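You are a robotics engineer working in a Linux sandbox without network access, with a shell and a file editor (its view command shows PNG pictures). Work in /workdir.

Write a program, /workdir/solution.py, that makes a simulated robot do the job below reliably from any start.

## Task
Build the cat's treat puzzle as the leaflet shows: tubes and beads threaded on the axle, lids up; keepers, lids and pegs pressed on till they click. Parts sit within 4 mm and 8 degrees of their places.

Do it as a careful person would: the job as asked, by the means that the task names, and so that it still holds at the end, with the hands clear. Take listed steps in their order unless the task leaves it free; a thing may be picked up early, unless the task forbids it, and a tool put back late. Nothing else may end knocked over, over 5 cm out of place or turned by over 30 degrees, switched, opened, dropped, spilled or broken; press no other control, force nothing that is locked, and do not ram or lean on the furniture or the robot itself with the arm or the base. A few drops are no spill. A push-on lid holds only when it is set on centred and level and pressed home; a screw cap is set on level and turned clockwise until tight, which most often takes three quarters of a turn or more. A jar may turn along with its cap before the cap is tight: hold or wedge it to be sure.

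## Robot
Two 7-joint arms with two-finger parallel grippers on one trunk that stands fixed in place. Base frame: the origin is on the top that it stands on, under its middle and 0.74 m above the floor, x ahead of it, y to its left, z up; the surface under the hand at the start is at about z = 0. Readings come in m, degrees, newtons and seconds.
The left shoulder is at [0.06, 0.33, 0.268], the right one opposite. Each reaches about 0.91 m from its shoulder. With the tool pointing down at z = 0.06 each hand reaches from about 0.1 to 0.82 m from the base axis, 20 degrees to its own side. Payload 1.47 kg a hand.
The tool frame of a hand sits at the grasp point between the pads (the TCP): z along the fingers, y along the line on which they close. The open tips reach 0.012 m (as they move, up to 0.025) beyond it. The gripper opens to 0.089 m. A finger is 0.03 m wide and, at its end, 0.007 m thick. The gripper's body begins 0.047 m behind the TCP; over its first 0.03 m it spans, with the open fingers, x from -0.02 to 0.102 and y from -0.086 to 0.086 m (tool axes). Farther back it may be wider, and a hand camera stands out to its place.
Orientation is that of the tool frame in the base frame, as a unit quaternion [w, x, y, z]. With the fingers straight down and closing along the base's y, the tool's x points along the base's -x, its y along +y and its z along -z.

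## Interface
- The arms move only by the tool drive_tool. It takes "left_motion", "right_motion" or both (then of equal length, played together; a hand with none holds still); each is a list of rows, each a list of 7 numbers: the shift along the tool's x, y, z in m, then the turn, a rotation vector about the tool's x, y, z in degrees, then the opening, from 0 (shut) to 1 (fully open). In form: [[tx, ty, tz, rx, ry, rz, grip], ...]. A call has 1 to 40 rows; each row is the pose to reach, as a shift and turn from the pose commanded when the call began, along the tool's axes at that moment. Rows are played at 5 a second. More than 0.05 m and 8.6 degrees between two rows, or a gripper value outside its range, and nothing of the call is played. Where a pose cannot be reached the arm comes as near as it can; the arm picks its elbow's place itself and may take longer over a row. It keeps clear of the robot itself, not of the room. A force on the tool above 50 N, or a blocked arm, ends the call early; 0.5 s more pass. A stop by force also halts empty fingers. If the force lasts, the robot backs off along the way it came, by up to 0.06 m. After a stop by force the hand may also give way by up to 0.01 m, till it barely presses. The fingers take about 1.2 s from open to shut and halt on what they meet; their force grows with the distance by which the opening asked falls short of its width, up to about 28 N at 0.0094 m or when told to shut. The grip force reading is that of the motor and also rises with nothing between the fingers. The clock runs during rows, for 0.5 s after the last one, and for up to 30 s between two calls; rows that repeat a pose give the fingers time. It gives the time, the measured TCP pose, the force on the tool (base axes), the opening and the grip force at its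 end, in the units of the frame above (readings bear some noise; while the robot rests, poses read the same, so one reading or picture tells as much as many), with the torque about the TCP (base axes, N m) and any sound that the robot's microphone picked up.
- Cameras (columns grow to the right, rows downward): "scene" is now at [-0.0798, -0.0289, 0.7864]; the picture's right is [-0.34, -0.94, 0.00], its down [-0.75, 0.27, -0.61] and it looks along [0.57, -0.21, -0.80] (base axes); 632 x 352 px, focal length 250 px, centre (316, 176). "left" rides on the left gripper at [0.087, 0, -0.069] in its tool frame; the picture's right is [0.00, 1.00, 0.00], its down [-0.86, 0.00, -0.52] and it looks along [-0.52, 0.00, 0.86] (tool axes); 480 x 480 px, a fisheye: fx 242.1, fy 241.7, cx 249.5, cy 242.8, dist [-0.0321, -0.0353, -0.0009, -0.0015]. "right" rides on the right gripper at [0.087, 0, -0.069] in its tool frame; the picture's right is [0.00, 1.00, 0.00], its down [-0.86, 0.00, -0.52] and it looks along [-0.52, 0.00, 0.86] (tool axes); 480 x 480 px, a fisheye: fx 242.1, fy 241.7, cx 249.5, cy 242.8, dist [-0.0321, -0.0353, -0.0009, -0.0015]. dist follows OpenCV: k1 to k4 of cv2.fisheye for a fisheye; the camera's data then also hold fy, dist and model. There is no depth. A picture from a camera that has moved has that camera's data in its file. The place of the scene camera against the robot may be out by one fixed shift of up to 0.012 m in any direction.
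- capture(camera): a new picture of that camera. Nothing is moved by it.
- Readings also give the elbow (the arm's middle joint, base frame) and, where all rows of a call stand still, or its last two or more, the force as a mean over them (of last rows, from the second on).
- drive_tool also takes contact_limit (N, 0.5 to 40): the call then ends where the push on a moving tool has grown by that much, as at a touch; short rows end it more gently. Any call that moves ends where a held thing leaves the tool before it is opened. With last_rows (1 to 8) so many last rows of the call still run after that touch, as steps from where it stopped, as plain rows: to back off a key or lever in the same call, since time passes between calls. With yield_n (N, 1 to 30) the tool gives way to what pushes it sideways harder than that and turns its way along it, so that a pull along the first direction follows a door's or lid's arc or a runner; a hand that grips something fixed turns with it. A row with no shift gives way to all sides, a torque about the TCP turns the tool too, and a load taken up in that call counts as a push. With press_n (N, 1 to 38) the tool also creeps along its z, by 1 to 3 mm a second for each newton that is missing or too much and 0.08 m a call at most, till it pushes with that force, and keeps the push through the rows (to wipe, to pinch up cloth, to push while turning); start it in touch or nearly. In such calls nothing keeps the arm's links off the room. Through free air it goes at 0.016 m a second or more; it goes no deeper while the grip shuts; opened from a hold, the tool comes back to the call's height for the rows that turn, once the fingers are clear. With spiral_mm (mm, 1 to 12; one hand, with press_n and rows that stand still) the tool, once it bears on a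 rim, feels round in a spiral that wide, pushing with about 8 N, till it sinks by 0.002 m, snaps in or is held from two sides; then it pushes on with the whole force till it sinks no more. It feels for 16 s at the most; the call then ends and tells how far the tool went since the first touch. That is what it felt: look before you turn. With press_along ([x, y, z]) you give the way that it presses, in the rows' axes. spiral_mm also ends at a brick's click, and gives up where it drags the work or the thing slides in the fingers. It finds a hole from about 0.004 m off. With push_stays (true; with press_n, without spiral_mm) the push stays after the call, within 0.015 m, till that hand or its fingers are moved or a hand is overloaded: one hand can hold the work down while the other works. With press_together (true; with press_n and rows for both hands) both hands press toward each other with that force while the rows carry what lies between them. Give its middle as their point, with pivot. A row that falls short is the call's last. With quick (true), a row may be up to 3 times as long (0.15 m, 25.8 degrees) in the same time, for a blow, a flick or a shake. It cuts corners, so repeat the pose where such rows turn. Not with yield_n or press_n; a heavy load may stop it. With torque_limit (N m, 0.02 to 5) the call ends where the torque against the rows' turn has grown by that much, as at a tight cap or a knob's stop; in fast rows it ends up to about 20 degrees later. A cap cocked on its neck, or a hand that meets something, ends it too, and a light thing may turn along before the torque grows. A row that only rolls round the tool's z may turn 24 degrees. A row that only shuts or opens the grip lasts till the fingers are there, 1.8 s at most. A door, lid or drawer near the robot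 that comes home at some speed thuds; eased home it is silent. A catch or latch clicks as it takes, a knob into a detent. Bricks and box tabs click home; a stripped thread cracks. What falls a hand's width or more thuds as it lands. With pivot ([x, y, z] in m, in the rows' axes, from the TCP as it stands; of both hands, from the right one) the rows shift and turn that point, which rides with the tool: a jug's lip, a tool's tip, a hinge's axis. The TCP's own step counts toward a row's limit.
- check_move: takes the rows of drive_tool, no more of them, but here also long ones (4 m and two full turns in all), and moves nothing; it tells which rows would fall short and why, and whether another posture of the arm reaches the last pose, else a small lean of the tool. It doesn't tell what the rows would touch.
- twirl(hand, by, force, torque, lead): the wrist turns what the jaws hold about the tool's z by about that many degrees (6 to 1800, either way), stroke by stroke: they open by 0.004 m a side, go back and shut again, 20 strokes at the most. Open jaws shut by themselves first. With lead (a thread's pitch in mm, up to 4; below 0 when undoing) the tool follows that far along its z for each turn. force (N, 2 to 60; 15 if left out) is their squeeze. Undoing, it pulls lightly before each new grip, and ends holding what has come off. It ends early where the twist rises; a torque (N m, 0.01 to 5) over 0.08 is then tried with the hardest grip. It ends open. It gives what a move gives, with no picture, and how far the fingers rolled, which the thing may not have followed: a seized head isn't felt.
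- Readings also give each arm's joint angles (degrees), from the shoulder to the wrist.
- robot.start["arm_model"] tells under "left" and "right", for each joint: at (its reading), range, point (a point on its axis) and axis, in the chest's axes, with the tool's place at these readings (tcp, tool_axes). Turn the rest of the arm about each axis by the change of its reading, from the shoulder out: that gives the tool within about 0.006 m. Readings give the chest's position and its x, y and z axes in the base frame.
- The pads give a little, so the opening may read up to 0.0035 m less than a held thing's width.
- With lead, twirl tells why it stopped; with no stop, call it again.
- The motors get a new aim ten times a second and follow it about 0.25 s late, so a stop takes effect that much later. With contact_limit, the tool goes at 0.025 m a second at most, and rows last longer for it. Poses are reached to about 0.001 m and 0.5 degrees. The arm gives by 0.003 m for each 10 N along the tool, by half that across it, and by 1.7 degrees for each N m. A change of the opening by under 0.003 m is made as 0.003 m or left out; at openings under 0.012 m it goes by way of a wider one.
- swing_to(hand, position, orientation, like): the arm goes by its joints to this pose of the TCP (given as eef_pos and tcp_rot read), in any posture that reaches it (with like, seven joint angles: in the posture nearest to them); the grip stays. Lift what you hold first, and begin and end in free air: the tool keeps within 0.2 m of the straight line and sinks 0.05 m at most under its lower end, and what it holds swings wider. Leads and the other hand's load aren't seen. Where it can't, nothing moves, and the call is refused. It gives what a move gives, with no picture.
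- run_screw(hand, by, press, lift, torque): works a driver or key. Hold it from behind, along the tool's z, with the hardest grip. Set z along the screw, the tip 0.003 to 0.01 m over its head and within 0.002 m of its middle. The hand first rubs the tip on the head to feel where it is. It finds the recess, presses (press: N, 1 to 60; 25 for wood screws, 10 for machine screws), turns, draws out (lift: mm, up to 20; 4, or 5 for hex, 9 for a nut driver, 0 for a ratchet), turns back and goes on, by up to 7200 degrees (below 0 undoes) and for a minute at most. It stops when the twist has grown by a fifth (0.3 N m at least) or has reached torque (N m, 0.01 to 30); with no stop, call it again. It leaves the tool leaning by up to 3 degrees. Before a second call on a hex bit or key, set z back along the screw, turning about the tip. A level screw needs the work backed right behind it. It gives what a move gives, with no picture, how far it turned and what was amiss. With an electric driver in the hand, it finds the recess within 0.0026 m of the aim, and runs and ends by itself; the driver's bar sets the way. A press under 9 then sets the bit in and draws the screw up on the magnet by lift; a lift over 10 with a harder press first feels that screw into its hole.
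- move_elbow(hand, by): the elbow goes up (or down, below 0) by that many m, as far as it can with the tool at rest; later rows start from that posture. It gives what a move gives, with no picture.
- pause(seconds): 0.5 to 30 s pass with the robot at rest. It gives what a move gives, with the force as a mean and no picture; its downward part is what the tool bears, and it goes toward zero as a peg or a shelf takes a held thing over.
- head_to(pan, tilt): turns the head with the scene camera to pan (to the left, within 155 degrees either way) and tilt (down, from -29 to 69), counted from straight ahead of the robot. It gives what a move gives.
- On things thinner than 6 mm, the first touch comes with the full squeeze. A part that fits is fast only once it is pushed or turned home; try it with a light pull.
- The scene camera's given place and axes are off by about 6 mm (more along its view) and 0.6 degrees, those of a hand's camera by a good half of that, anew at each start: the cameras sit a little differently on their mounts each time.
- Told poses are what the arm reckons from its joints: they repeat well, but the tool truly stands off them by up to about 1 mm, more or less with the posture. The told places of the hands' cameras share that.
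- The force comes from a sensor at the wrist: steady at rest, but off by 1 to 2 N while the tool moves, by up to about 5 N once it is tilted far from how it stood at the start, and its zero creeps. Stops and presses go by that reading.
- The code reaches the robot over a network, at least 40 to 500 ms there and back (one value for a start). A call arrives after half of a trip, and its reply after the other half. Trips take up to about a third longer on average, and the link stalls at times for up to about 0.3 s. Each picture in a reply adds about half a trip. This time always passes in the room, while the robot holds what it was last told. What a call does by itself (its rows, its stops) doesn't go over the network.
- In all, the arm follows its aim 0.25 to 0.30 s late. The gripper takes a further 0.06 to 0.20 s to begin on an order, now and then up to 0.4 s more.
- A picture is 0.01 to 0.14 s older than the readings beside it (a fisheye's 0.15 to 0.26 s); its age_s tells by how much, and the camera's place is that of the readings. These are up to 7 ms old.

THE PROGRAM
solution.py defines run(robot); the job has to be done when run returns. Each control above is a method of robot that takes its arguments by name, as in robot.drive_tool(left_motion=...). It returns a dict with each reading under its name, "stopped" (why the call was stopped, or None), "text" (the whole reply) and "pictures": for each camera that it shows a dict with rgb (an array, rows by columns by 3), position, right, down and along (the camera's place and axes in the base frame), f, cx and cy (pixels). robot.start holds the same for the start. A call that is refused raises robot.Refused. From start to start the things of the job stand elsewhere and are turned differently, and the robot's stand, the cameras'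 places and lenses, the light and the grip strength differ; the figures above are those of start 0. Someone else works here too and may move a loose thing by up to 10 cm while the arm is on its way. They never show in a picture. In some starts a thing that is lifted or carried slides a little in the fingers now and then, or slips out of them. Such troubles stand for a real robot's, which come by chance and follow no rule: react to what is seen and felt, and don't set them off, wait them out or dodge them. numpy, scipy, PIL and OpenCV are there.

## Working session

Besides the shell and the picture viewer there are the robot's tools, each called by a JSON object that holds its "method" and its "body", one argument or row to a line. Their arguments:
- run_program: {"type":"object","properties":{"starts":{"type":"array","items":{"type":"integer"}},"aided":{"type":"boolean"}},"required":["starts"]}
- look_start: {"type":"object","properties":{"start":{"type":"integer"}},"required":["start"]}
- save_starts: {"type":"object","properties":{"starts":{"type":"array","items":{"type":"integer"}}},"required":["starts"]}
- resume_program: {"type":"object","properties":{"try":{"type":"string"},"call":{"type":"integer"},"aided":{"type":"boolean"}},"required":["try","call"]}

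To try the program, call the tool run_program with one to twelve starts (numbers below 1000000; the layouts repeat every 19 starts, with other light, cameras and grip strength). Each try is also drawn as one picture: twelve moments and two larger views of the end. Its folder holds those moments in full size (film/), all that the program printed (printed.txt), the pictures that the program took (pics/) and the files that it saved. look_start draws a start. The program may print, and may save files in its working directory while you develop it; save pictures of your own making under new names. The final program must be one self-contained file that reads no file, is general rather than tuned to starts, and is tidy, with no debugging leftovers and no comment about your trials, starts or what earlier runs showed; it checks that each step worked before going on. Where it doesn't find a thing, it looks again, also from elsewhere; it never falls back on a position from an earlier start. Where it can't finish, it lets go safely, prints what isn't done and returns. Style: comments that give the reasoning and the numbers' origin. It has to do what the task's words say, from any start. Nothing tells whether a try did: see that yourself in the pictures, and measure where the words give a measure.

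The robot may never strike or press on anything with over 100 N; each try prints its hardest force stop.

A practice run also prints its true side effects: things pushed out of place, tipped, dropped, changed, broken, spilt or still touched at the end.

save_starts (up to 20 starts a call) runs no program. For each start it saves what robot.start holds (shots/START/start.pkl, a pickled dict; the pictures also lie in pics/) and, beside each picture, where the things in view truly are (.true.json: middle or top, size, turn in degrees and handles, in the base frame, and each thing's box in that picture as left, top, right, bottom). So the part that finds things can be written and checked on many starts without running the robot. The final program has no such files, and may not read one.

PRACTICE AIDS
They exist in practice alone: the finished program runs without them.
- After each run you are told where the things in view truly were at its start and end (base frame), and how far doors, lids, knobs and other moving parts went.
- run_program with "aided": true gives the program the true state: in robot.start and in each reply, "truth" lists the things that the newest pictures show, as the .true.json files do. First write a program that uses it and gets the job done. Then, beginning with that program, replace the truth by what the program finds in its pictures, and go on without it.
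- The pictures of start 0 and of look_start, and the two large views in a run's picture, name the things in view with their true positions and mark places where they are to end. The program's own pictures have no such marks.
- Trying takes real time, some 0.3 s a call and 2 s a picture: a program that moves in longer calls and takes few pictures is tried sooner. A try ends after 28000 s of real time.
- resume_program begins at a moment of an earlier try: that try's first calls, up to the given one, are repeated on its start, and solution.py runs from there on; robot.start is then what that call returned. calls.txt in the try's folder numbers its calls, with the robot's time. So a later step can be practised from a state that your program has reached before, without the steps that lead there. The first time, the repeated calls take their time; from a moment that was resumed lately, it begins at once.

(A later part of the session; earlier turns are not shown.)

{"method": "run_program", "body": {
  "starts": [5,14,15,9],
  "aided": true
}}

```text
start 5: the program ran to its end; ended at 612 s after 355 calls; force stops 0; side effects: cz axle is still touched; picture: runs/013_start5/film.png
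truly, at the start (base frame, m): cat puzzle base middle [0.565, -0.232, 0.021], turned 107.0 degrees; upright middle [0.452, -0.643, 0.072], turned 92.0 degrees; upright middle [0.532, -0.64, 0.072], turned -88.0 degrees; axle middle [0.557, 0.047, 0.023], turned -2.0 degrees; orange treat tube middle [0.559, 0.127, 0.052], turned 88.0 degrees; green treat tube middle [0.459, 0.13, 0.052], turned 88.0 degrees; purple treat tube middle [0.659, 0.124, 0.052], turned 88.0 degrees; spacer bead middle [0.642, -0.647, 0.018], turned 92.0 degrees; spacer bead middle [0.64, -0.587, 0.018], turned 92.0 degrees; paw cup middle [0.638, -0.497, 0.025], turned 92.0 degrees; axle keeper middle [0.45, -0.573, 0.016], turned 92.0 degrees; axle keeper middle [0.53, -0.571, 0.016], turned 92.0 degrees; tube lid middle [0.662, 0.214, 0.015], turned 88.0 degrees; tube lid middle [0.562, 0.217, 0.015], turned 88.0 degrees; tube lid middle [0.462, 0.22, 0.015], turned 88.0 degrees; maze peg middle [0.438, -0.518, 0.03], turned 92.0 degrees
truly, at the end (base frame, m): cat puzzle base middle [0.565, -0.232, 0.021], turned 107.0 degrees; upright middle [0.55, -0.356, 0.079], turned 107.0 degrees; upright middle [0.483, -0.136, 0.079], turned -73.0 degrees; axle middle [0.318, 0.27, 0.064], turned -81.0 degrees; orange treat tube middle [0.347, 0.109, 0.044], turned 99.0 degrees; green treat tube middle [0.321, 0.255, 0.044], turned 99.0 degrees; purple treat tube middle [0.309, 0.329, 0.044], turned 99.0 degrees; spacer bead middle [0.315, 0.292, 0.063], turned 9.0 degrees; spacer bead middle [0.331, 0.191, 0.062], turned 10.0 degrees; paw cup middle [0.637, -0.497, 0.025], turned 92.0 degrees; axle keeper middle [0.45, -0.573, 0.016], turned 92.0 degrees; axle keeper middle [0.53, -0.57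, 0.016], turned 92.0 degrees; tube lid middle [0.662, 0.214, 0.015], turned 88.0 degrees; tube lid middle [0.562, 0.217, 0.015], turned 88.0 degrees; tube lid middle [0.462, 0.22, 0.015], turned 88.0 degrees; maze peg middle [0.438, -0.518, 0.03], turned 92.0 degrees
508 thread_tube: the axle's tip is not to be seen
541 thread_tube: not found: orange tube
574 thread_tube: not found: orange tube
607 thread_tube: not found: orange tube
607 Not done: thread_tube
612 end 355 calls 73 pics

start 14: the program ran to its end; ended at 616 s after 359 calls; force stops 0; side effects: cz axle is still touched; picture: runs/013_start14/film.png
truly, at the start (base frame, m): cat puzzle base middle [0.531, -0.146, 0.021], turned 107.0 degrees; upright middle [0.445, -0.585, 0.072], turned 90.0 degrees; upright middle [0.525, -0.585, 0.072], turned -90.0 degrees; axle middle [0.584, 0.08, 0.023], turned 0.0 degrees; orange treat tube middle [0.584, 0.16, 0.052], turned 90.0 degrees; green treat tube middle [0.484, 0.16, 0.052], turned 90.0 degrees; purple treat tube middle [0.684, 0.16, 0.052], turned 90.0 degrees; spacer bead middle [0.635, -0.595, 0.018], turned 90.0 degrees; spacer bead middle [0.635, -0.535, 0.018], turned 90.0 degrees; paw cup middle [0.635, -0.445, 0.025], turned 90.0 degrees; axle keeper middle [0.445, -0.515, 0.016], turned 90.0 degrees; axle keeper middle [0.525, -0.515, 0.016], turned 90.0 degrees; tube lid middle [0.684, 0.25, 0.015], turned 90.0 degrees; tube lid middle [0.584, 0.25, 0.015], turned 90.0 degrees; tube lid middle [0.484, 0.25, 0.015], turned 90.0 degrees; maze peg middle [0.435, -0.46, 0.03], turned 90.0 degrees
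truly, at the end (base frame, m): cat puzzle base middle [0.531, -0.146, 0.021], turned 107.0 degrees; upright middle [0.516, -0.27, 0.079], turned 107.0 degrees; upright middle [0.45, -0.05, 0.079], turned -73.0 degrees; axle middle [0.327, 0.321, 0.065], turned -79.0 degrees; orange treat tube middle [0.356, 0.16, 0.044], turned 100.0 degrees; green treat tube middle [0.334, 0.286, 0.044], turned 101.0 degrees; purple treat tube middle [0.32, 0.36, 0.045], turned 101.0 degrees; spacer bead middle [0.327, 0.323, 0.064], turned 11.0 degrees; spacer bead middle [0.342, 0.243, 0.062], turned 11.0 degrees; paw cup middle [0.635, -0.445, 0.025], turned 90.0 degrees; axle keeper middle [0.445, -0.515, 0.016], turned 90.0 degrees; axle keeper middle [0.525, -0.515, 0.016], turned 90.0 degrees; tube lid middle [0.684, 0.25, 0.015], turned 90.0 degrees; tube lid middle [0.584, 0.25, 0.015], turned 90.0 degrees; tube lid middle [0.484, 0.25, 0.015], turned 90.0 degrees; maze peg middle [0.435, -0.46, 0.03], turned 90.0 degrees
512 thread_tube: the axle's tip is not to be seen
545 thread_tube: not found: orange tube
577 thread_tube: not found: orange tube
610 thread_tube: not found: orange tube
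610 Not done: thread_tube
616 end 359 calls 75 pics

start 15: the program ran to its end; ended at 682 s after 385 calls; force stops 0; side effects: cz axle is still touched; picture: runs/013_start15/film.png
truly, at the start (base frame, m): cat puzzle base middle [0.509, -0.192, 0.021], turned 94.0 degrees; upright middle [0.445, -0.635, 0.072], turned 90.0 degrees; upright middle [0.525, -0.635, 0.072], turned -90.0 degrees; axle middle [0.54, 0.034, 0.023], turned -8.0 degrees; orange treat tube middle [0.551, 0.113, 0.052], turned 82.0 degrees; green treat tube middle [0.452, 0.127, 0.052], turned 82.0 degrees; purple treat tube middle [0.651, 0.1, 0.052], turned 82.0 degrees; spacer bead middle [0.635, -0.645, 0.018], turned 90.0 degrees; spacer bead middle [0.635, -0.585, 0.018], turned 90.0 degrees; paw cup middle [0.635, -0.495, 0.025], turned 90.0 degrees; axle keeper middle [0.445, -0.565, 0.016], turned 90.0 degrees; axle keeper middle [0.525, -0.565, 0.016], turned 90.0 degrees; tube lid middle [0.663, 0.189, 0.015], turned 82.0 degrees; tube lid middle [0.564, 0.203, 0.015], turned 82.0 degrees; tube lid middle [0.465, 0.217, 0.015], turned 82.0 degrees; maze peg middle [0.435, -0.51, 0.03], turned 90.0 degrees
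truly, at the end (base frame, m): cat puzzle base middle [0.509, -0.192, 0.021], turned 94.0 degrees; upright middle [0.467, -0.311, 0.079], turned 94.0 degrees; upright middle [0.45, -0.081, 0.079], turned -86.0 degrees; axle middle [0.317, 0.271, 0.064], turned -80.0 degrees; orange treat tube middle [0.346, 0.109, 0.044], turned 103.0 degrees; green treat tube middle [0.322, 0.244, 0.044], turned 100.0 degrees; purple treat tube middle [0.308, 0.318, 0.045], turned 100.0 degrees; spacer bead middle [0.315, 0.281, 0.064], turned 10.0 degrees; spacer bead middle [0.331, 0.192, 0.061], turned 10.0 degrees; paw cup middle [0.635, -0.495, 0.025], turned 90.0 degrees; axle keeper middle [0.445, -0.565, 0.016], turned 90.0 degrees; axle keeper middle [0.525, -0.565, 0.016], turned 90.0 degrees; tube lid middle [0.663, 0.189, 0.015], turned 82.0 degrees; tube lid middle [0.564, 0.203, 0.015], turned 82.0 degrees; tube lid middle [0.465, 0.217, 0.015], turned 82.0 degrees; maze peg middle [0.435, -0.51, 0.03], turned 90.0 degrees
572 thread_tube: not found: orange tube
607 thread_tube: not found: orange tube
642 thread_tube: not found: orange tube
676 thread_tube: not found: orange tube
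676 Not done: thread_tube
682 end 385 calls 83 pics

start 9: the program ran to its end; ended at 648 s after 346 calls; force stops 0; side effects: cz axle is still touched; cz tube2 is still touched; picture: runs/013_start9/film.png
truly, at the start (base frame, m): cat puzzle base middle [0.538, -0.211, 0.021], turned 70.0 degrees; upright middle [0.449, -0.631, 0.072], turned 92.0 degrees; upright middle [0.529, -0.629, 0.072], turned -88.0 degrees; axle middle [0.541, 0.043, 0.023], turned -8.0 degrees; orange treat tube middle [0.552, 0.122, 0.052], turned 82.0 degrees; green treat tube middle [0.453, 0.135, 0.052], turned 82.0 degrees; purple treat tube middle [0.651, 0.109, 0.052], turned 82.0 degrees; spacer bead middle [0.639, -0.635, 0.018], turned 92.0 degrees; spacer bead middle [0.637, -0.575, 0.018], turned 92.0 degrees; paw cup middle [0.634, -0.485, 0.025], turned 92.0 degrees; axle keeper middle [0.446, -0.561, 0.016], turned 92.0 degrees; axle keeper middle [0.526, -0.559, 0.016], turned 92.0 degrees; tube lid middle [0.663, 0.198, 0.015], turned 82.0 degrees; tube lid middle [0.564, 0.211, 0.015], turned 82.0 degrees; tube lid middle [0.465, 0.224, 0.015], turned 82.0 degrees; maze peg middle [0.435, -0.506, 0.03], turned 92.0 degrees
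truly, at the end (base frame, m): cat puzzle base middle [0.538, -0.211, 0.021], turned 70.0 degrees; upright middle [0.452, -0.303, 0.079], turned 70.0 degrees; upright middle [0.529, -0.086, 0.079], turned -109.0 degrees; axle middle [0.315, 0.271, 0.065], turned -79.0 degrees; orange treat tube middle [0.333, 0.183, 0.044], turned 100.0 degrees; green treat tube middle [0.318, 0.257, 0.044], turned 101.0 degrees; purple treat tube middle [0.304, 0.33, 0.045], turned 101.0 degrees; spacer bead middle [0.325, 0.22, 0.063], turned 11.0 degrees; spacer bead middle [0.311, 0.293, 0.064], turned 11.0 degrees; paw cup middle [0.634, -0.485, 0.025], turned 92.0 degrees; axle keeper middle [0.446, -0.561, 0.016], turned 92.0 degrees; axle keeper middle [0.526, -0.559, 0.016], turned 92.0 degrees; tube lid middle [0.663, 0.198, 0.015], turned 82.0 degrees; tube lid middle [0.564, 0.211, 0.015], turned 82.0 degrees; tube lid middle [0.465, 0.224, 0.015], turned 82.0 degrees; maze peg middle [0.435, -0.506, 0.03], turned 92.0 degrees
617 centre_axle: the axle's tip is not to be seen
626 centre_axle: the axle's tip is not to be seen
634 centre_axle: the axle's tip is not to be seen
642 centre_axle: the axle's tip is not to be seen
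642 Not done: centre_axle
648 end 346 calls 64 pics
```

```bash
cd /workdir/runs; sed -n '/STEP 6/,$p' 013_start9/log.txt | cut -c1-175 | awk '!/steer/ || ++n%1==0' | head -260
```

```text
   125 c61 STEP 6 fit_upright
   133 c65   pic 20 r pocket_side<fit_upright
   133 c65     fit check upright d [ 0.  -0.6  0. ] [ 0.   0.  -0.1] m 0.92 vs truth [-0.4  0.4  0.  -0.5]
   133 c65  pocket -1 1.4591509291666693
   138 c68   pic 21 r approach<fit_upright
   138 c68     fit check upright d [0.6 0.2 0. ] [0.  0.  0.7] m 0.96 vs truth [0.2 0.6 0.  0.2]
   144 c70     touch close_on<fit_upright short -0.1 [ 529.6 -628.2  107.9] F [ 0.   0.2 -0.1]
   145 c71     grip 0.000 w 0.0161 F [0.  0.7 0.1] J [ -9  27 -26 105  14  52 -44]
   153 c74   pic 22 r carry_over<fit_upright
   153 c74       truth upright [0.526, -0.086, 0.133] yaw -109.0 tilt 0
   153 c74     load upright slid [0. 0. 0.] refit [ 0.7 -0.3 -0.5] m 0.98 vs truth [ 0.8  0.1  0.3 -0.5]
   153 c74     fit check_base base d [0.6 0.2 0. ] [0.  0.  0.2] m 0.94 vs truth [-0.2 -0.3 -0.5  0.6]
   160 c76    STOP stopped in row 22 (right hand): the force on the tool changed by as mu None drive<touch<lower<fit_upright
   160 c76     touch lower<fit_upright short 6.3 [529.2 -85.9 115.4] F [0.8 0.  0. ]
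   161 c77     grip 0.030 w 0.0299 F [ 0.2  0.4 -0.2] J [ 34  19  -7 112   3  49  45]
   164 c80   pic 23 r confirm<fit_upright
   164 c80       truth upright [0.529, -0.086, 0.079] yaw -109.0 tilt 0
   164 c80     fit check_base base d [-0.3  0.2  0. ] [0.  0.  0.1] m 0.94 vs truth [-0.6 -0.  -0.5  0.6]
   164 c80     fit check upright d [ 1.  -0.3  0. ] [ 0.  0. -0.] m 0.91 vs truth [ 0.6  0.2  0.  -0.4]
   164 c80 STEP 7 fit_upright
   171 c82    move_elbow right 0.03481845385509452 [  4. -15. -50. 142.  24.  29. -68.]
   172 c84   pic 24 r pocket_side<fit_upright
   172 c84     fit check upright d [-0.1  0.3  0. ] [ 0.   0.  -0.1] m 0.92 vs truth [ 0.5  0.4  0.  -0.5]
   172 c84  pocket 1 1.4882655026323368
   176 c87   pic 25 r approach<fit_upright
   176 c87     fit check upright d [ 0.4 -0.2  0. ] [0.  0.  0.6] m 0.98 vs truth [0.9 0.2 0.  0.1]
   182 c89     touch close_on<fit_upright short 0.1 [ 448.3 -630.6  108.1] F [0.6 0.1 0. ]
   184 c90     grip 0.000 w 0.0161 F [ 0.2  0.2 -0.1] J [ -1  17 -38 121  14  46 -50]
   189 c93   pic 26 r carry_over<fit_upright
   189 c93       truth upright [0.451, -0.304, 0.135] yaw 71.0 tilt 0
   189 c93     load upright slid [0. 0. 0.] refit [ 0.8  0.  -0.7] m 1.00 vs truth [ 0.9 -0.  -0.  -0.3]
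   189 c93     fit check_base base d [0.1 0.5 0. ] [ 0.   0.  -0.1] m 0.99 vs truth [-0.5  0.5 -0.5  0.5]
   196 c95    STOP stopped in row 21 (right hand): the force on the tool changed by as mu None drive<touch<lower<fit_upright
   196 c95     touch lower<fit_upright short 6.1 [ 452.1 -302.3  115.3] F [0.  0.2 0.3]
   198 c96     grip 0.030 w 0.0299 F [ 0.5  0.3 -0.3] J [ 19  -4 -15 142  -2  42  25]
   201 c99   pic 27 r confirm<fit_upright
   201 c99       truth upright [0.452, -0.303, 0.079] yaw 70.0 tilt 0
   201 c99     fit check_base base d [-0.2 -0.   0. ] [ 0.  0. -0.] m 0.99 vs truth [-0.7  0.5 -0.5  0.5]
   201 c99     fit check upright d [1.3 0.  0. ] [ 0.   0.  -0.5] m 0.78 vs truth [ 1.   0.3  0.  -0. ]
   201 c99 STEP 8 stand_ready left 
   211 c103   pic 28 l approach<take<bring<stand_ready
   211 c103       truth maze peg [0.453, -0.454, 0.03] yaw 92.0 tilt 0
   211 c103     fit check purple tube d [-0.2  0.6  0. ] [ 0.   0.  -0.7] m 0.97 vs truth [-0.1 -0.1  0.  -1.1]
   217 c105     touch close_on<take<bring<st short -0.0 [651.3 108.6  64. ] F [ 0.1 -0.1  0.3]
   219 c106     grip 0.000 w 0.04 F [0.1 0.  0.5] J [ 29  42 -11  84   9  54  96]
   229 c108    STOP stopped in row 16 (left hand): the force on the tool changed by as muc None drive<touch<set_down<bring<stand_ready
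   229 c108     touch set_down<bring<stand_r short 4.0 [338.4 140.6  56.3] F [ 0.  -0.1  1. ]
   230 c109     grip 0.058 w 0.0589 F [ 0.2 -0.2  0.3] J [ 42  -5  -8 156  -2  29 136]
   232 c110 STEP 9 present_axle
   239 c113   pic 29 l approach<take<present_axle
   239 c113       truth purple treat tube [0.339, 0.14, 0.044] yaw 102.0 tilt 0
   239 c113     rod m 1.34 true z [0.018, 0.028] vs truth [23.6 -3.6  0.   0.8]
   243 c116   pic 30 l approach<take<present_axle
   243 c116     rod m 1.39 true z [0.018, 0.028] vs truth [11.8 -2.1  0.   0.5]
   247 c119   pic 31 l approach<take<present_axle
   247 c119     rod m 1.42 true z [0.018, 0.028] vs truth [ 3.5 -1.   0.   0.5]
   251 c122   pic 32 l approach<take<present_axle
   251 c122     rod m 1.42 true z [0.018, 0.028] vs truth [ 3.5 -1.   0.   0.5]
   255 c124     touch close_on<take<present_ short -0.0 [427.9  57.   38.5] F [-0.3 -0.5  0.7]
   256 c125     grip 0.000 w 0.0097 F [-0.2 -0.6  0.5] J [ 49  14 -15 140 -90  10 116]
   266 c128    move_elbow left 0.2247607430783915 [  -9.  -18.  -35.  161.   20.   52. -136.]
   273 c131   pic 33 r sight_axle<present_axle
   273 c131       truth axle [0.309, 0.31, 0.067] yaw -80.0 tilt 0
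   273 c131       truth maze peg [0.513, -0.452, 0.03] yaw 92.0 tilt 0
   273 c131       truth cat puzzle board [0.554, 0.137, 0.012] yaw 82.0 tilt 0
   277 c134   pic 34 r sight_axle<present_axle
   277 c134     fit sight_axle axle d [-1.4  6.7  0.1] [ 0.3  0.  -0.5] m 0.59 true z [0.061, 0.073] vs truth [-0.4  3.6  0.3 -0.9] tip [327.1 196.6  67.5]
   279 c135 STEP 10 thread_tube purple tube 
   283 c138   pic 35 r sight_axle<thread_tube
   283 c138       truth axle [0.31, 0.303, 0.068] yaw -79.0 tilt 1
   287 c141   pic 36 r sight_axle<thread_tube
   287 c141     fit sight_axle purple tube d [ 0.1 -0.4  0. ] [0.  0.  1.7] m 0.75 vs truth [-0.6  0.6  0.  -0.3]
   287 c141     fit sight_axle axle d [-0.2 -0.3 -1. ] [ 0.2  0.  -0. ] m 0.57 true z [0.061, 0.074] vs truth [-1.1  2.9 -0.5 -0.8] tip [329.6 190.3  68.1]
   292 c144   pic 37 r approach<take<thread_tube
   292 c144     fit check purple tube d [-0.  -0.1  0. ] [0.  0.  0.2] m 0.99 vs truth [-0.6  0.5  0.  -0. ]
   297 c146     touch close_on<take<thread_t short -0.0 [338.1 140.5  56. ] F [ 0.7 -0.1 -0.3]
   299 c147     grip 0.000 w 0.04 F [ 0.6 -0.3 -0.1] J [ 57  23   1 122  35  24 -75]
   303 c151   pic 38 r thread<thread_tube
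   303 c151       truth purple treat tube [0.338, 0.144, 0.047] yaw 100.0 tilt 0
   303 c151     load purple tube slid [0. 0. 0.] refit [ 0.  -3.1 -8.8] m 0.45 vs truth [ 0.1  0.6 -0.3  0.5]
   303 c151     fit thread axle d [ 1.2 -1.2  0. ] [ 0. -0. -0.] m 0.88 true z [0.061, 0.074] vs truth [ 0.   1.7 -0.5 -0.8] tip [330.8 189.1  68.1]
   308 c154      steer [335.6 158.9  59.2] lag [ 0.5 -0.3 -0.1] F [ 0.3 -0.2 -0.7] M [0.3 0.3 0.1] FL [ 1.   0.  -0.3]
   310 c155      steer [334.8 164.1  58.8] lag [ 0.4 -0.6  0.3] F [ 0.8 -0.2 -0.1] M [0.6 1.  0.2] FL [ 0.8 -0.2 -0.7]
   311 c156      steer [334.7 165.5  58.6] lag [0.1 0.5 0.5] F [ 0.5 -0.7 -0.6] M [1.3 0.5 0. ] FL [ 0.8 -0.1 -0.6]
   312 c157      steer [334.  168.2  58.4] lag [0.3 0.2 0.7] F [ 0.5 -0.5 -0.7] M [1.1 0.6 0.1] FL [ 0.8 -0.1 -0.5]
   314 c158      steer [332.9 176.   59. ] lag [0.  0.1 0.3] F [ 0.5 -0.3 -0.7] M [0.6 0.7 0.1] FL [ 0.8 -0.1 -0.4]
   316 c159      steer [331.1 183.8  59.4] lag [ 0.5  0.1 -0. ] F [ 0.9 -0.2 -0.7] M [0.5 1.2 0.4] FL [ 0.9 -0.1 -0.3]
   317 c160      steer [329.7 191.5  59.1] lag [0.6 0.1 0.4] F [ 0.6 -0.7 -0.7] M [1.1 0.8 0.1] FL [ 0.9 -0.1 -0.2]
   319 c161      steer [329.  199.2  59.2] lag [-0.   0.1  0.4] F [ 0.5 -0.7 -0.7] M [1.1 0.6 0.1] FL [ 0.9 -0.1 -0.3]
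   320 c162      steer [327.1 207.4  59.6] lag [ 0.5 -0.4  0.1] F [ 0.5 -0.5 -1. ] M [1.  0.7 0.1] FL [ 1.  -0.1 -0.3]
   322 c163      steer [326.  215.1  59.9] lag [ 0.2 -0.4 -0.2] F [ 0.4 -0.4 -0.9] M [0.8 0.4 0. ] FL [ 0.9  0.  -0.3]
   323 c164      steer [324.9 222.5  59.3] lag [-0.1 -0.1  0.4] F [ 0.6 -0.6 -0.6] M [0.7 0.7 0.1] FL [ 0.9  0.  -0.4]
   325 c165      steer [323.1 230.2  59.3] lag [ 0.3 -0.1  0.5] F [ 0.8 -0.6 -1. ] M [1.1 1.  0.2] FL [ 0.9 -0.1 -0.3]
   327 c166      steer [322.2 237.7  59.1] lag [-0.1  0.2  0.7] F [ 0.7 -0.7 -1. ] M [1.1 0.9 0.3] FL [ 1.   0.  -0.3]
   328 c167      steer [320.7 245.8  59.4] lag [ 0.1 -0.2  0.4] F [ 1.  -0.7 -0.6] M [1.  1.4 0.4] FL [ 1.   0.1 -0.4]
   330 c168      steer [319.4 253.9  59.8] lag [ 0.1 -0.6  0.1] F [ 0.4 -0.3 -0.8] M [0.6 0.8 0.3] FL [ 1.2  0.1 -0.3]
   331 c169      steer [317.5 261.4  59.9] lag [ 0.6 -0.4  0.1] F [ 0.4 -0.4 -0.7] M [0.6 0.5 0.1] FL [ 1.   0.  -0.3]
   333 c170      steer [317.5 261.4  60. ] lag [ 0.   0.  -0.1] F [ 0.7 -0.2 -0.8] M [0.4 0.9 0.3] FL [ 1.1  0.1 -0.3]
   334 c171     grip 0.052 w 0.0515 F [ 0.7 -0.5 -0.4] J [ 67  36  -3 100  27  29 -57]
   336 c172 STEP 11 thread_bead
   340 c175   pic 39 r sight_axle<thread_bead
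   340 c175       truth purple treat tube [0.317, 0.262, 0.045] yaw 101.0 tilt 1
   344 c178   pic 40 r sight_axle<thread_bead
   344 c178     fit sight_axle purple tube d [-0.8  1.1  0. ] [0.  0.  0.9] m 0.75 vs truth [-0.1  0.5 -1.   0.1]
   344 c178     fit sight_axle axle d [-1.   1.  -0.9] [0.2 0.  0. ] m 0.50 true z [0.061, 0.071] vs truth [-1.   2.8  0.6 -0.8] tip [329.9 190.1  66.9]
   352 c181   pic 41 r approach<take<thread_bead
   352 c181     fit check bead d [-0.2 -0.6  0. ] [0. 0. 0.] m 1.00 vs truth [-0.4 -0.1 -0.5  0. ]
   356 c183     touch close_on<take<thread_b short -0.1 [ 629.8 -575.    37.7] F [ 1.3  0.9 -1. ]
   357 c184     grip 0.000 w 0.0189 F [ 1.3  0.8 -0.9] J [   8   40  -37  113  116   34 -118]
   369 c187   pic 42 r thread<thread_bead
   369 c187       truth spacer bead [0.335, 0.163, 0.067] yaw 10.0 tilt 90
   369 c187     load bead slid [0. 0. 0.] refit [ 0.  -0.7  0. ] m 0.95 vs truth [ 0.1 -0.2 -0.1  0. ]
   369 c187     fit thread axle d [-0.  0.  0.] [0. 0. 0.] m 0.00 true z [0.06, 0.071] vs truth [-1.   2.8  0.6 -0.8] tip [329.9 190.1  66.9]
   374 c190      steer [336.1 157.4  73.4] lag [-0.4  0.5  0.3] F [ 1.  -0.7 -0.2] M [0.9 0.7 0.6] FL [ 1.   0.1 -0.7]
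   375 c191      steer [334.5 162.9  73.1] lag [ 0.3 -0.   0.6] F [ 1.4 -0.9 -0.5] M [1.2 0.9 0.8] FL [ 0.6  0.  -0.2]
   376 c192      steer [334.6 165.1  73.9] lag [-0.3  0.2 -0.2] F [ 0.9 -0.9 -0.2] M [0.5 0.4 0.3] FL [ 0.8  0.  -0.1]
   378 c193      steer [334.  168.   73.6] lag [-0.1 -0.2  0.1] F [ 0.9 -0.9 -0.4] M [0.9 0.5 0.4] FL [ 0.9  0.1 -0.4]
   379 c194      steer [332.3 175.7  73.3] lag [ 0.2 -0.5  0.4] F [ 1.  -0.8 -0.6] M [1.4 0.8 0.6] FL [ 0.8 -0.1 -0.3]
   381 c195      steer [331.4 183.2  73.3] lag [-0.3 -0.5  0.3] F [ 0.9 -0.9 -0.4] M [1.2 0.6 0.6] FL [ 1.1  0.  -0.5]
   382 c196      steer [330.4 190.4  73.2] lag [-0.7 -0.2  0.3] F [ 0.7 -1.2  0. ] M [1.2 0.4 0.3] FL [ 1.   0.  -0.6]
   384 c197      steer [328.2 198.   72.9] lag [ 0.  -0.4  0.7] F [ 0.8 -0.9  0. ] M [0.9 0.5 0.4] FL [ 1.   0.  -0.6]
   386 c198      steer [327.6 205.4  73. ] lag [-0.8 -0.3  0.7] F [ 0.7 -1.   0. ] M [1.  0.5 0.3] FL [ 1.  -0.1 -0.7]
   387 c199      steer [327.7 205.4  73. ] lag [-0.1  0.   0. ] F [ 0.5 -1.  -0.1] M [1.1 0.2 0.1] FL [ 1.  -0.1 -0.7]
   388 c200     grip 0.030 w 0.0308 F [ 0.6 -1.   0.1] J [ 57  27   2 117  90  27  57]
   390 c201 STEP 12 thread_tube green tube 
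   398 c204   pic 43 r approach<take<bring<stand_ready<thread_tube
   398 c204       truth spacer bead [0.324, 0.225, 0.065] yaw 11.0 tilt 90
   398 c204     fit check green tube d [0.6 0.4 0. ] [0.  0.  4.3] m 1.00 vs truth [-0.6  0.5  0.   4.4]
   404 c206     touch close_on<take<bring<st short 0.2 [452.9 135.5  64.2] F [ 0.1 -0.3 -0.2]
   405 c207     grip 0.000 w 0.0396 F [ 0.2 -0.5 -0.2] J [ 51  37  -1  92   0  50 -37]
   412 c209    STOP stopped in row 16 (right hand): the force on the tool changed by as mu None drive<touch<set_down<bring<stand_ready<thread_tube
   412 c209     touch set_down<bring<stand_r short 4.0 [337.7 142.1  56.5] F [ 0.4 -0.2 -0.1]
   414 c210     grip 0.058 w 0.0584 F [ 0.3 -0.4 -0.2] J [ 55  28   5 110  -3  42 -38]
   420 c214   pic 44 r sight_axle<thread_tube
   420 c214       truth axle [0.31, 0.303, 0.065] yaw -79.0 tilt 0
   420 c214       truth green treat tube [0.338, 0.142, 0.044] yaw 96.0 tilt 0
   424 c217   pic 45 r sight_axle<thread_tube
   424 c217     fit sight_axle green tube d [-0.3 -0.2  0. ] [ 0.   0.  -4.1] m 0.97 vs truth [-0.4 -0.   0.  -0.1]
   424 c217     fit sight_axle axle d [0.4 0.1 0.5] [ 0.   0.  -0.2] m 0.62 true z [0.06, 0.071] vs truth [-0.6  2.8  2.1 -0.9] tip [330.  190.1  67.3]
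   428 c220   pic 46 r approach<take<thread_tube
   428 c220     fit check green tube d [0.5 0.1 0. ] [0.  0.  0.2] m 1.00 vs truth [0.1 0.  0.  0.1]
   434 c222     touch close_on<take<thread_t short 0.7 [338.3 140.9  56.7] F [ 0.4 -0.2 -0.5]
   435 c223     grip 0.000 w 0.04 F [ 0.5 -0.6  0. ] J [ 50  22   8 124  28  20 -64]
   440 c227   pic 47 r thread<thread_tube
   440 c227       truth green treat tube [0.338, 0.144, 0.046] yaw 100.0 tilt 0
   440 c227       truth purple treat tube [0.317, 0.265, 0.044] yaw 101.0 tilt 0
   440 c227     load green tube slid [0. 0. 0.] refit [-0.1 -0.7 -0.5] m 0.73 vs truth [ 0.1  0.9 -0.3  0.2]
   440 c227     fit thread axle d [ 1.  -0.5  0. ] [ 0. -0.  0.] m 0.53 true z [0.059, 0.071] vs truth [ 0.4  2.3  2.1 -0.9] tip [331.  189.6  67.3]
   445 c230      steer [337.1 157.9  58.5] lag [-0.4 -0.   0.3] F [ 0.6 -0.4 -0.9] M [0.8 0.7 0.2] FL [ 1.   0.  -0.5]
   446 c231      steer [336.2 162.6  58.3] lag [-0.4  0.2  0.5] F [ 0.7 -1.7 -1.2] M [0.8 0.7 0.3] FL [ 0.9  1.  -0.1]
   448 c232      steer [335.3 165.8  59.1] lag [ 0.1 -0.5 -0.3] F [ 0.8 -0.3 -1.7] M [0.8 1.  0.3] FL [ 1.2 -0.3  0.1]
   449 c233      steer [335.2 167.5  58.4] lag [-0.3  0.2  0.4] F [ 0.4 -0.8 -1.2] M [1.1 0.4 0.2] FL [ 1.1  0.1 -0.4]
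   451 c234      steer [333.7 175.8  58.7] lag [-0.3 -0.4  0. ] F [ 0.5 -0.3 -1.2] M [0.8 0.7 0.3] FL [ 1.1  0.  -0.4]
   452 c235      steer [332.1 183.   58.8] lag [-0.1  0.1 -0.2] F [ 0.6 -0.2 -1.1] M [0.7 0.7 0.1] FL [ 1.  -0.1 -0.4]
   454 c236      steer [331.5 190.9  58.8] lag [-0.9 -0.1 -0.3] F [ 0.1 -0.6 -1.2] M [1.  0.2 0.1] FL [ 1.2  0.2 -0.4]
   456 c237      steer [329.3 198.5  58.2] lag [-0.2  0.   0.2] F [ 0.5 -0.5 -1.2] M [1.  0.7 0.3] FL [ 1.   0.1 -0.5]
   457 c238      steer [328.  206.   57.8] lag [-0.4  0.2  0.5] F [ 0.4 -0.3 -0.7] M [0.5 0.5 0.2] FL [ 1.   0.2 -0.7]
   459 c239      steer [326.3 213.9  58. ] lag [-0.1  0.   0.3] F [ 0.5 -0.6 -0.8] M [1.1 0.7 0.2] FL [ 1.   0.2 -0.5]
   460 c240      steer [325.  221.5  57.9] lag [-0.3  0.1  0.4] F [ 0.8 -1.  -1. ] M [1.7 1.1 0.3] FL [ 1.   0.1 -0.7]
   462 c241      steer [323.4 229.5  58.1] lag [-0.1 -0.2  0.1] F [ 0.3 -0.5 -0.5] M [0.7 0.2 0.1] FL [ 0.9  0.1 -0.6]
   463 c242      steer [322.2 237.   58.1] lag [-0.3  0.   0.2] F [ 0.6 -0.5 -0.9] M [0.9 0.8 0.2] FL [ 1.1  0.  -0.6]
   465 c243      steer [320.4 245.   58.2] lag [ 0.  -0.3  0.1] F [ 0.4 -0.6 -0.9] M [0.9 0.4 0.1] FL [ 1.   0.  -0.5]
   467 c244      steer [319.5 252.3  58.2] lag [-0.5  0.1  0. ] F [ 0.6 -0.6 -0.7] M [1.  0.9 0.3] FL [ 1.1 -0.1 -0.6]
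   468 c245      steer [317.4 259.9  58. ] lag [0.2 0.2 0.2] F [ 0.6 -0.8 -1. ] M [1.4 0.8 0.3] FL [ 1.1  0.  -0.6]
   470 c246      steer [317.5 259.8  58. ] lag [-0.1  0.1  0. ] F [ 0.3 -0.7 -0.9] M [1.3 0.4 0.1] FL [ 1.   0.  -0.6]
   471 c247     grip 0.052 w 0.0515 F [ 0.6 -0.7 -0.6] J [ 60  36   6 101  18  27 -52]
   473 c248 STEP 13 thread_bead
   477 c251   pic 48 r sight_axle<thread_bead
   477 c251       truth green treat tube [0.318, 0.261, 0.044] yaw 101.0 tilt 0
   477 c251       truth purple treat tube [0.304, 0.335, 0.044] yaw 101.0 tilt 0
   477 c251       truth spacer bead [0.311, 0.298, 0.064] yaw 11.0 tilt 90
   481 c254   pic 49 r sight_axle<thread_bead
   481 c254     fit sight_axle green tube d [0.1 0.8 0. ] [0. 0. 0.] m 0.98 vs truth [-0.5  0.8  0.  -0.9]
   481 c254     fit sight_axle axle d [-1.1  0.7 -2.7] [-0.  -0.   0.3] m 0.68 true z [0.059, 0.071] vs truth [-0.6  3.1 -0.6 -0.6] tip [330.5 190.5  64.7]
   489 c257   pic 50 r approach<take<thread_bead
   489 c257     fit check bead d [-0.7 -0.6  0. ] [0. 0. 0.] m 0.94 vs truth [-0.8 -0.2 -0.5  0. ]
   493 c259     touch close_on<take<thread_b short -0.3 [ 631.8 -634.7   37.5] F [ 0.5  0.5 -1.1]
   494 c260     grip 0.000 w 0.0189 F [ 0.5  0.6 -1.2] J [  -6   41  -28  106  108   34 -118]
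   508 c264   pic 51 r thread<thread_bead
   508 c264       truth spacer bead [0.337, 0.164, 0.065] yaw 10.0 tilt 90
   508 c264     load bead slid [0. 0. 0.] refit [ 0.1 -0.7 -0.1] m 0.81 vs truth [-0.4 -0.3  0.2  0. ]
   508 c264     fit thread axle d [-0.  0.  0.] [ 0. -0. -0.] m 0.00 true z [0.059, 0.071] vs truth [-0.6  3.1 -0.6 -0.6] tip [330.5 190.5  64.7]
   513 c267      steer [336.5 159.1  71.3] lag [-0.1 -0.6 -0.1] F [ 0.9 -0.6  0.2] M [0.5 0.6 0.7] FL [ 0.9  0.1 -0.5]
   514 c268      steer [335.9 163.7  71. ] lag [-0.4 -0.3  0.2] F [ 0.6 -0.7 -0.2] M [0.8 0.3 0.3] FL [ 0.9  0.1 -0.4]
   516 c269      steer [335.1 165.7  70.9] lag [-0.   0.2  0.3] F [ 0.6 -0.8 -0.4] M [1.1 0.4 0.3] FL [ 0.9  0.2 -0.4]
   517 c270      steer [334.5 168.5  70.9] lag [ 0.1 -0.1  0.3] F [ 0.6 -0.5 -0.3] M [0.8 0.3 0.3] FL [ 0.8  0.  -0.3]
   518 c271      steer [333.8 175.8  70.7] lag [-0.6  0.   0.4] F [ 1.  -1.1 -0.2] M [1.4 0.8 0.6] FL [ 0.9  0.1 -0.5]
   520 c272      steer [332.  183.1  71.1] lag [-0.1  0.2 -0.1] F [ 0.9 -0.6 -0.3] M [0.8 0.7 0.6] FL [ 0.9  0.  -0.3]
   522 c273      steer [330.3 191.4  71.3] lag [ 0.2 -0.6 -0.4] F [ 0.8 -0.8 -0.3] M [1.  0.6 0.4] FL [ 0.7  0.  -0.6]
   525 c274      steer [329.1 197.8  70.9] lag [ 0.   0.4 -0.1] F [ 0.3 -1.  -0.2] M [1.2 0.2 0. ] FL [ 0.9  0.  -0.5]
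   526 c275      steer [327.4 205.4  70.7] lag [0.2 0.3 0.1] F [ 1.  -0.7 -0.2] M [1.  0.8 0.7] FL [ 0.9  0.1 -0.5]
   528 c276      steer [327.5 205.4  70.7] lag [-0.1  0.   0. ] F [ 1.  -0.6 -0.4] M [1.  0.7 0.7] FL [ 0.8  0.1 -0.5]
   529 c277     grip 0.030 w 0.0308 F [ 0.9 -0.8  0.1] J [ 54  27   5 116  90  27  56]
   531 c278 STEP 14 advance_axle
   534 c279 STEP 15 thread_tube orange tube 
   542 c282   pic 52 r approach<take<bring<stand_ready<thread_tube
   542 c282       truth axle [0.315, 0.271, 0.065] yaw -79.0 tilt 1
   542 c282       truth green treat tube [0.321, 0.243, 0.044] yaw 101.0 tilt 0
   542 c282       truth purple treat tube [0.307, 0.317, 0.045] yaw 101.0 tilt 1
   542 c282       truth spacer bead [0.33, 0.193, 0.063] yaw 11.0 tilt 91
   542 c282       truth spacer bead [0.314, 0.28, 0.064] yaw 11.0 tilt 91
   542 c282     fit check orange tube d [0.1 0.8 0. ] [ 0.   0.  -4.2] m 1.00 vs truth [-0.1  0.4  0.  -4.3]
   548 c284     touch close_on<take<bring<st short -0.4 [552.  122.4  63.6] F [-0.1 -0.3 -0.3]
   549 c285     grip 0.000 w 0.0396 F [-0.1 -0.6  0. ] J [ 43  50  -1  71   1  60 -36]
   557 c287    STOP stopped in row 16 (right hand): the force on the tool changed by as mu None drive<touch<set_down<bring<stand_ready<thread_tube
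   557 c287     touch set_down<bring<stand_r short 4.1 [343.5 108.8  56.1] F [-0.3 -0.7 -0.3]
   558 c288     grip 0.058 w 0.0584 F [-0.1 -0.4 -0.7] J [ 52  24   5 116  -3  40 -41]
   564 c292   pic 53 r sight_axle<thread_tube
   564 c292       truth orange treat tube [0.344, 0.108, 0.044] yaw 105.0 tilt 0
   568 c295   pic 54 r sight_axle<thread_tube
   568 c295     fit sight_axle orange tube d [-0.4 -0.1  0. ] [0.  0.  4.3] m 0.52 vs truth [-0.9  0.7  0.  -0.7]
   568 c295     fit sight_axle axle d [ 0.6 -0.1  0.9] [0.1 0.  0.1] m 0.46 true z [0.058, 0.071] vs truth [ 0.1  3.2 -0.4 -0.7] tip [336.1 157.6  64.6]
   572 c298   pic 55 r approach<take<thread_tube
   572 c298     fit check orange tube d [ 0.1 -0.   0. ] [0.  0.  0.3] m 0.82 vs truth [-0.8  0.6  0.  -0.3]
   578 c300     touch close_on<take<thread_t short -0.0 [343. 109.  56.] F [ 0.2 -0.8 -0.1]
   580 c301     grip 0.000 w 0.04 F [ 0.1 -1.2  0.2] J [ 47  20   8 127  33  24 -79]
   584 c305   pic 56 r thread<thread_tube
   584 c305       truth orange treat tube [0.345, 0.112, 0.045] yaw 100.0 tilt 0
   584 c305     load orange tube slid [0. 0. 0.] refit [-0.3  0.5  2.9] m 0.40 vs truth [-0.3  0.6 -0.6  0.6]
   584 c305     fit thread axle d [ 0.6 -0.7 -0. ] [-0. -0. -0.] m 0.61 true z [0.058, 0.071] vs truth [ 0.7  1.5 -0.4 -0.7] tip [336.8 156.9  64.6]
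   589 c308      steer [342.  126.7  56.3] lag [0.4 0.1 0.3] F [ 0.  -0.7 -0.2] M [ 1.1 -0.1 -0.1] FL [ 0.8  0.  -0.6]
   591 c309      steer [342.  131.6  56.4] lag [-0.5  0.1  0.2] F [ 0.3 -1.6 -0.4] M [1.3 0.4 0.2] FL [ 1.   0.7 -0.2]
   592 c310      steer [341.3 134.6  56.3] lag [-0.3 -0.4  0.3] F [-0.4 -0.4 -0.3] M [ 1.1  0.1 -0.1] FL [ 1.   0.1 -0.1]
   594 c311      steer [340.2 136.8  56.5] lag [ 0.4 -0.2  0.1] F [ 0.  -0.8 -0.5] M [ 0.9 -0.4 -0.2] FL [ 0.8  0.2 -0.1]
   595 c312      steer [339.2 144.3  56.4] lag [ 0.1 -0.3  0.2] F [ 0.1 -1.1 -0.3] M [1.4 0.2 0. ] FL [ 1.   0.1 -0.2]
   597 c313      steer [338.1 151.5  56.5] lag [-0.1 -0.2  0.1] F [ 0.  -1.1 -0.3] M [1.3 0.3 0. ] FL [ 0.9  0.3 -0.3]
   598 c314      steer [337.2 158.6  56.3] lag [-0.5 -0.   0.3] F [-0.1 -0.9 -0.5] M [ 1.3 -0.4  0. ] FL [ 1.   0.3 -0.3]
   600 c315      steer [336.  165.9  56.3] lag [-0.6 -0.   0.3] F [-0.5 -0.5 -0.3] M [ 1.3 -0.3 -0.2] FL [ 1.   0.2 -0.4]
   602 c316      steer [334.1 173.5  56.4] lag [-0.2 -0.3  0.2] F [ 0.2 -0.8 -0.5] M [ 1.7  0.2 -0.1] FL [ 0.7  0.3 -0.2]
   603 c317      steer [333.2 180.6  56.5] lag [-0.5 -0.1  0.1] F [ 0.1 -0.7 -1.1] M [1.  0.3 0.1] FL [ 1.   0.4 -0.4]
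   605 c318      steer [332.7 185.9  56.3] lag [-1.3  1.9  0.3] F [ 1.1 -5.  -1.2] M [1.8 0.5 0.5] FL [-0.1  4.4 -0.6]
   606 c319      steer [333.6 185.6  56.3] lag [-0.9  0.3  0. ] F [ 0.1 -4.  -0.2] M [1.6 0.7 0.6] FL [ 0.7  3.4 -0.6]
   608 c320     grip 0.052 w 0.0515 F [ 0.5 -0.8 -0.5] J [ 56  28   5 116  26  23 -62]
   609 c321 STEP 16 centre_axle
   613 c324   pic 57 r sight_axle<centre_axle
   613 c324       truth orange treat tube [0.333, 0.183, 0.044] yaw 100.0 tilt 0
   613 c324       truth green treat tube [0.319, 0.257, 0.044] yaw 101.0 tilt 0
   613 c324       truth purple treat tube [0.304, 0.33, 0.045] yaw 101.0 tilt 1
   613 c324       truth spacer bead [0.325, 0.22, 0.063] yaw 11.0 tilt 90
   613 c324       truth spacer bead [0.311, 0.293, 0.064] yaw 11.0 tilt 91
   617 c327   pic 58 r sight_axle<centre_axle
   617 c327     fit sight_axle orange tube d [-1.3 -1.9  0. ] [0.  0.  0.2] m 0.54 vs truth [-0.2  0.4  0.   0.5]
   617 c327     fit sight_axle green tube d [ 0.8 -4.5  0. ] [ 0.   0.  -0.2] m 0.91 vs truth [ 0.2  0.5  0.  -1.1]
   617 c327     fit sight_axle axle d [ 4.1  1.2 -0.2] [-0.  -0.  -0.1] m 0.07 true z [0.058, 0.071] vs truth [ 4.8  2.7 -0.6 -0.7] tip [340.7 158.1  64.4]
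   617 c327 !! centre_axle: the axle's tip is not to be seen
   622 c330   pic 59 r sight_axle<centre_axle
   626 c333   pic 60 r sight_axle<centre_axle
   626 c333     fit sight_axle orange tube d [-0.3 -0.1  0. ] [ 0.   0.  -0.2] m 0.48 vs truth [-0.5  0.3  0.   0.3]
   626 c333     fit sight_axle green tube d [-0.2  0.   0. ] [ 0.   0.  -0.1] m 0.94 vs truth [ 0.   0.5  0.  -1.1]
   626 c333     fit sight_axle axle d [-0.  0.  0.] [ 0. -0. -0.] m 0.00 true z [0.058, 0.071] vs truth [ 0.7  1.5 -0.4 -0.7] tip [336.8 156.9  64.6]
   626 c333 !! centre_axle: the axle's tip is not to be seen
   630 c336   pic 61 r sight_axle<centre_axle
   634 c339   pic 62 r sight_axle<centre_axle
   634 c339     fit sight_axle orange tube d [-0.3 -0.3 -0. ] [ 0.   0.  -0.1] m 0.50 vs truth [-0.5  0.1  0.   0.5]
   634 c339     fit sight_axle green tube d [ 0.2 -0.   0. ] [ 0.   0.  -0.5] m 0.90 vs truth [ 0.2  0.5  0.  -1.6]
   634 c339     fit sight_axle axle d [-3.  11.3  0.1] [0.1 0.  0.1] m 0.18 true z [0.058, 0.071] vs truth [-2.3 12.8 -0.3 -0.6] tip [333.9 168.3  64.4]
   634 c339 !! centre_axle: the axle's tip is not to be seen
   638 c342   pic 63 r sight_axle<centre_axle
   642 c345   pic 64 r sight_axle<centre_axle
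   642 c345     fit sight_axle orange tube d [-0.  -0.1  0. ] [ 0.   0.  -0.1] m 0.50 vs truth [-0.5 -0.   0.   0.3]
```

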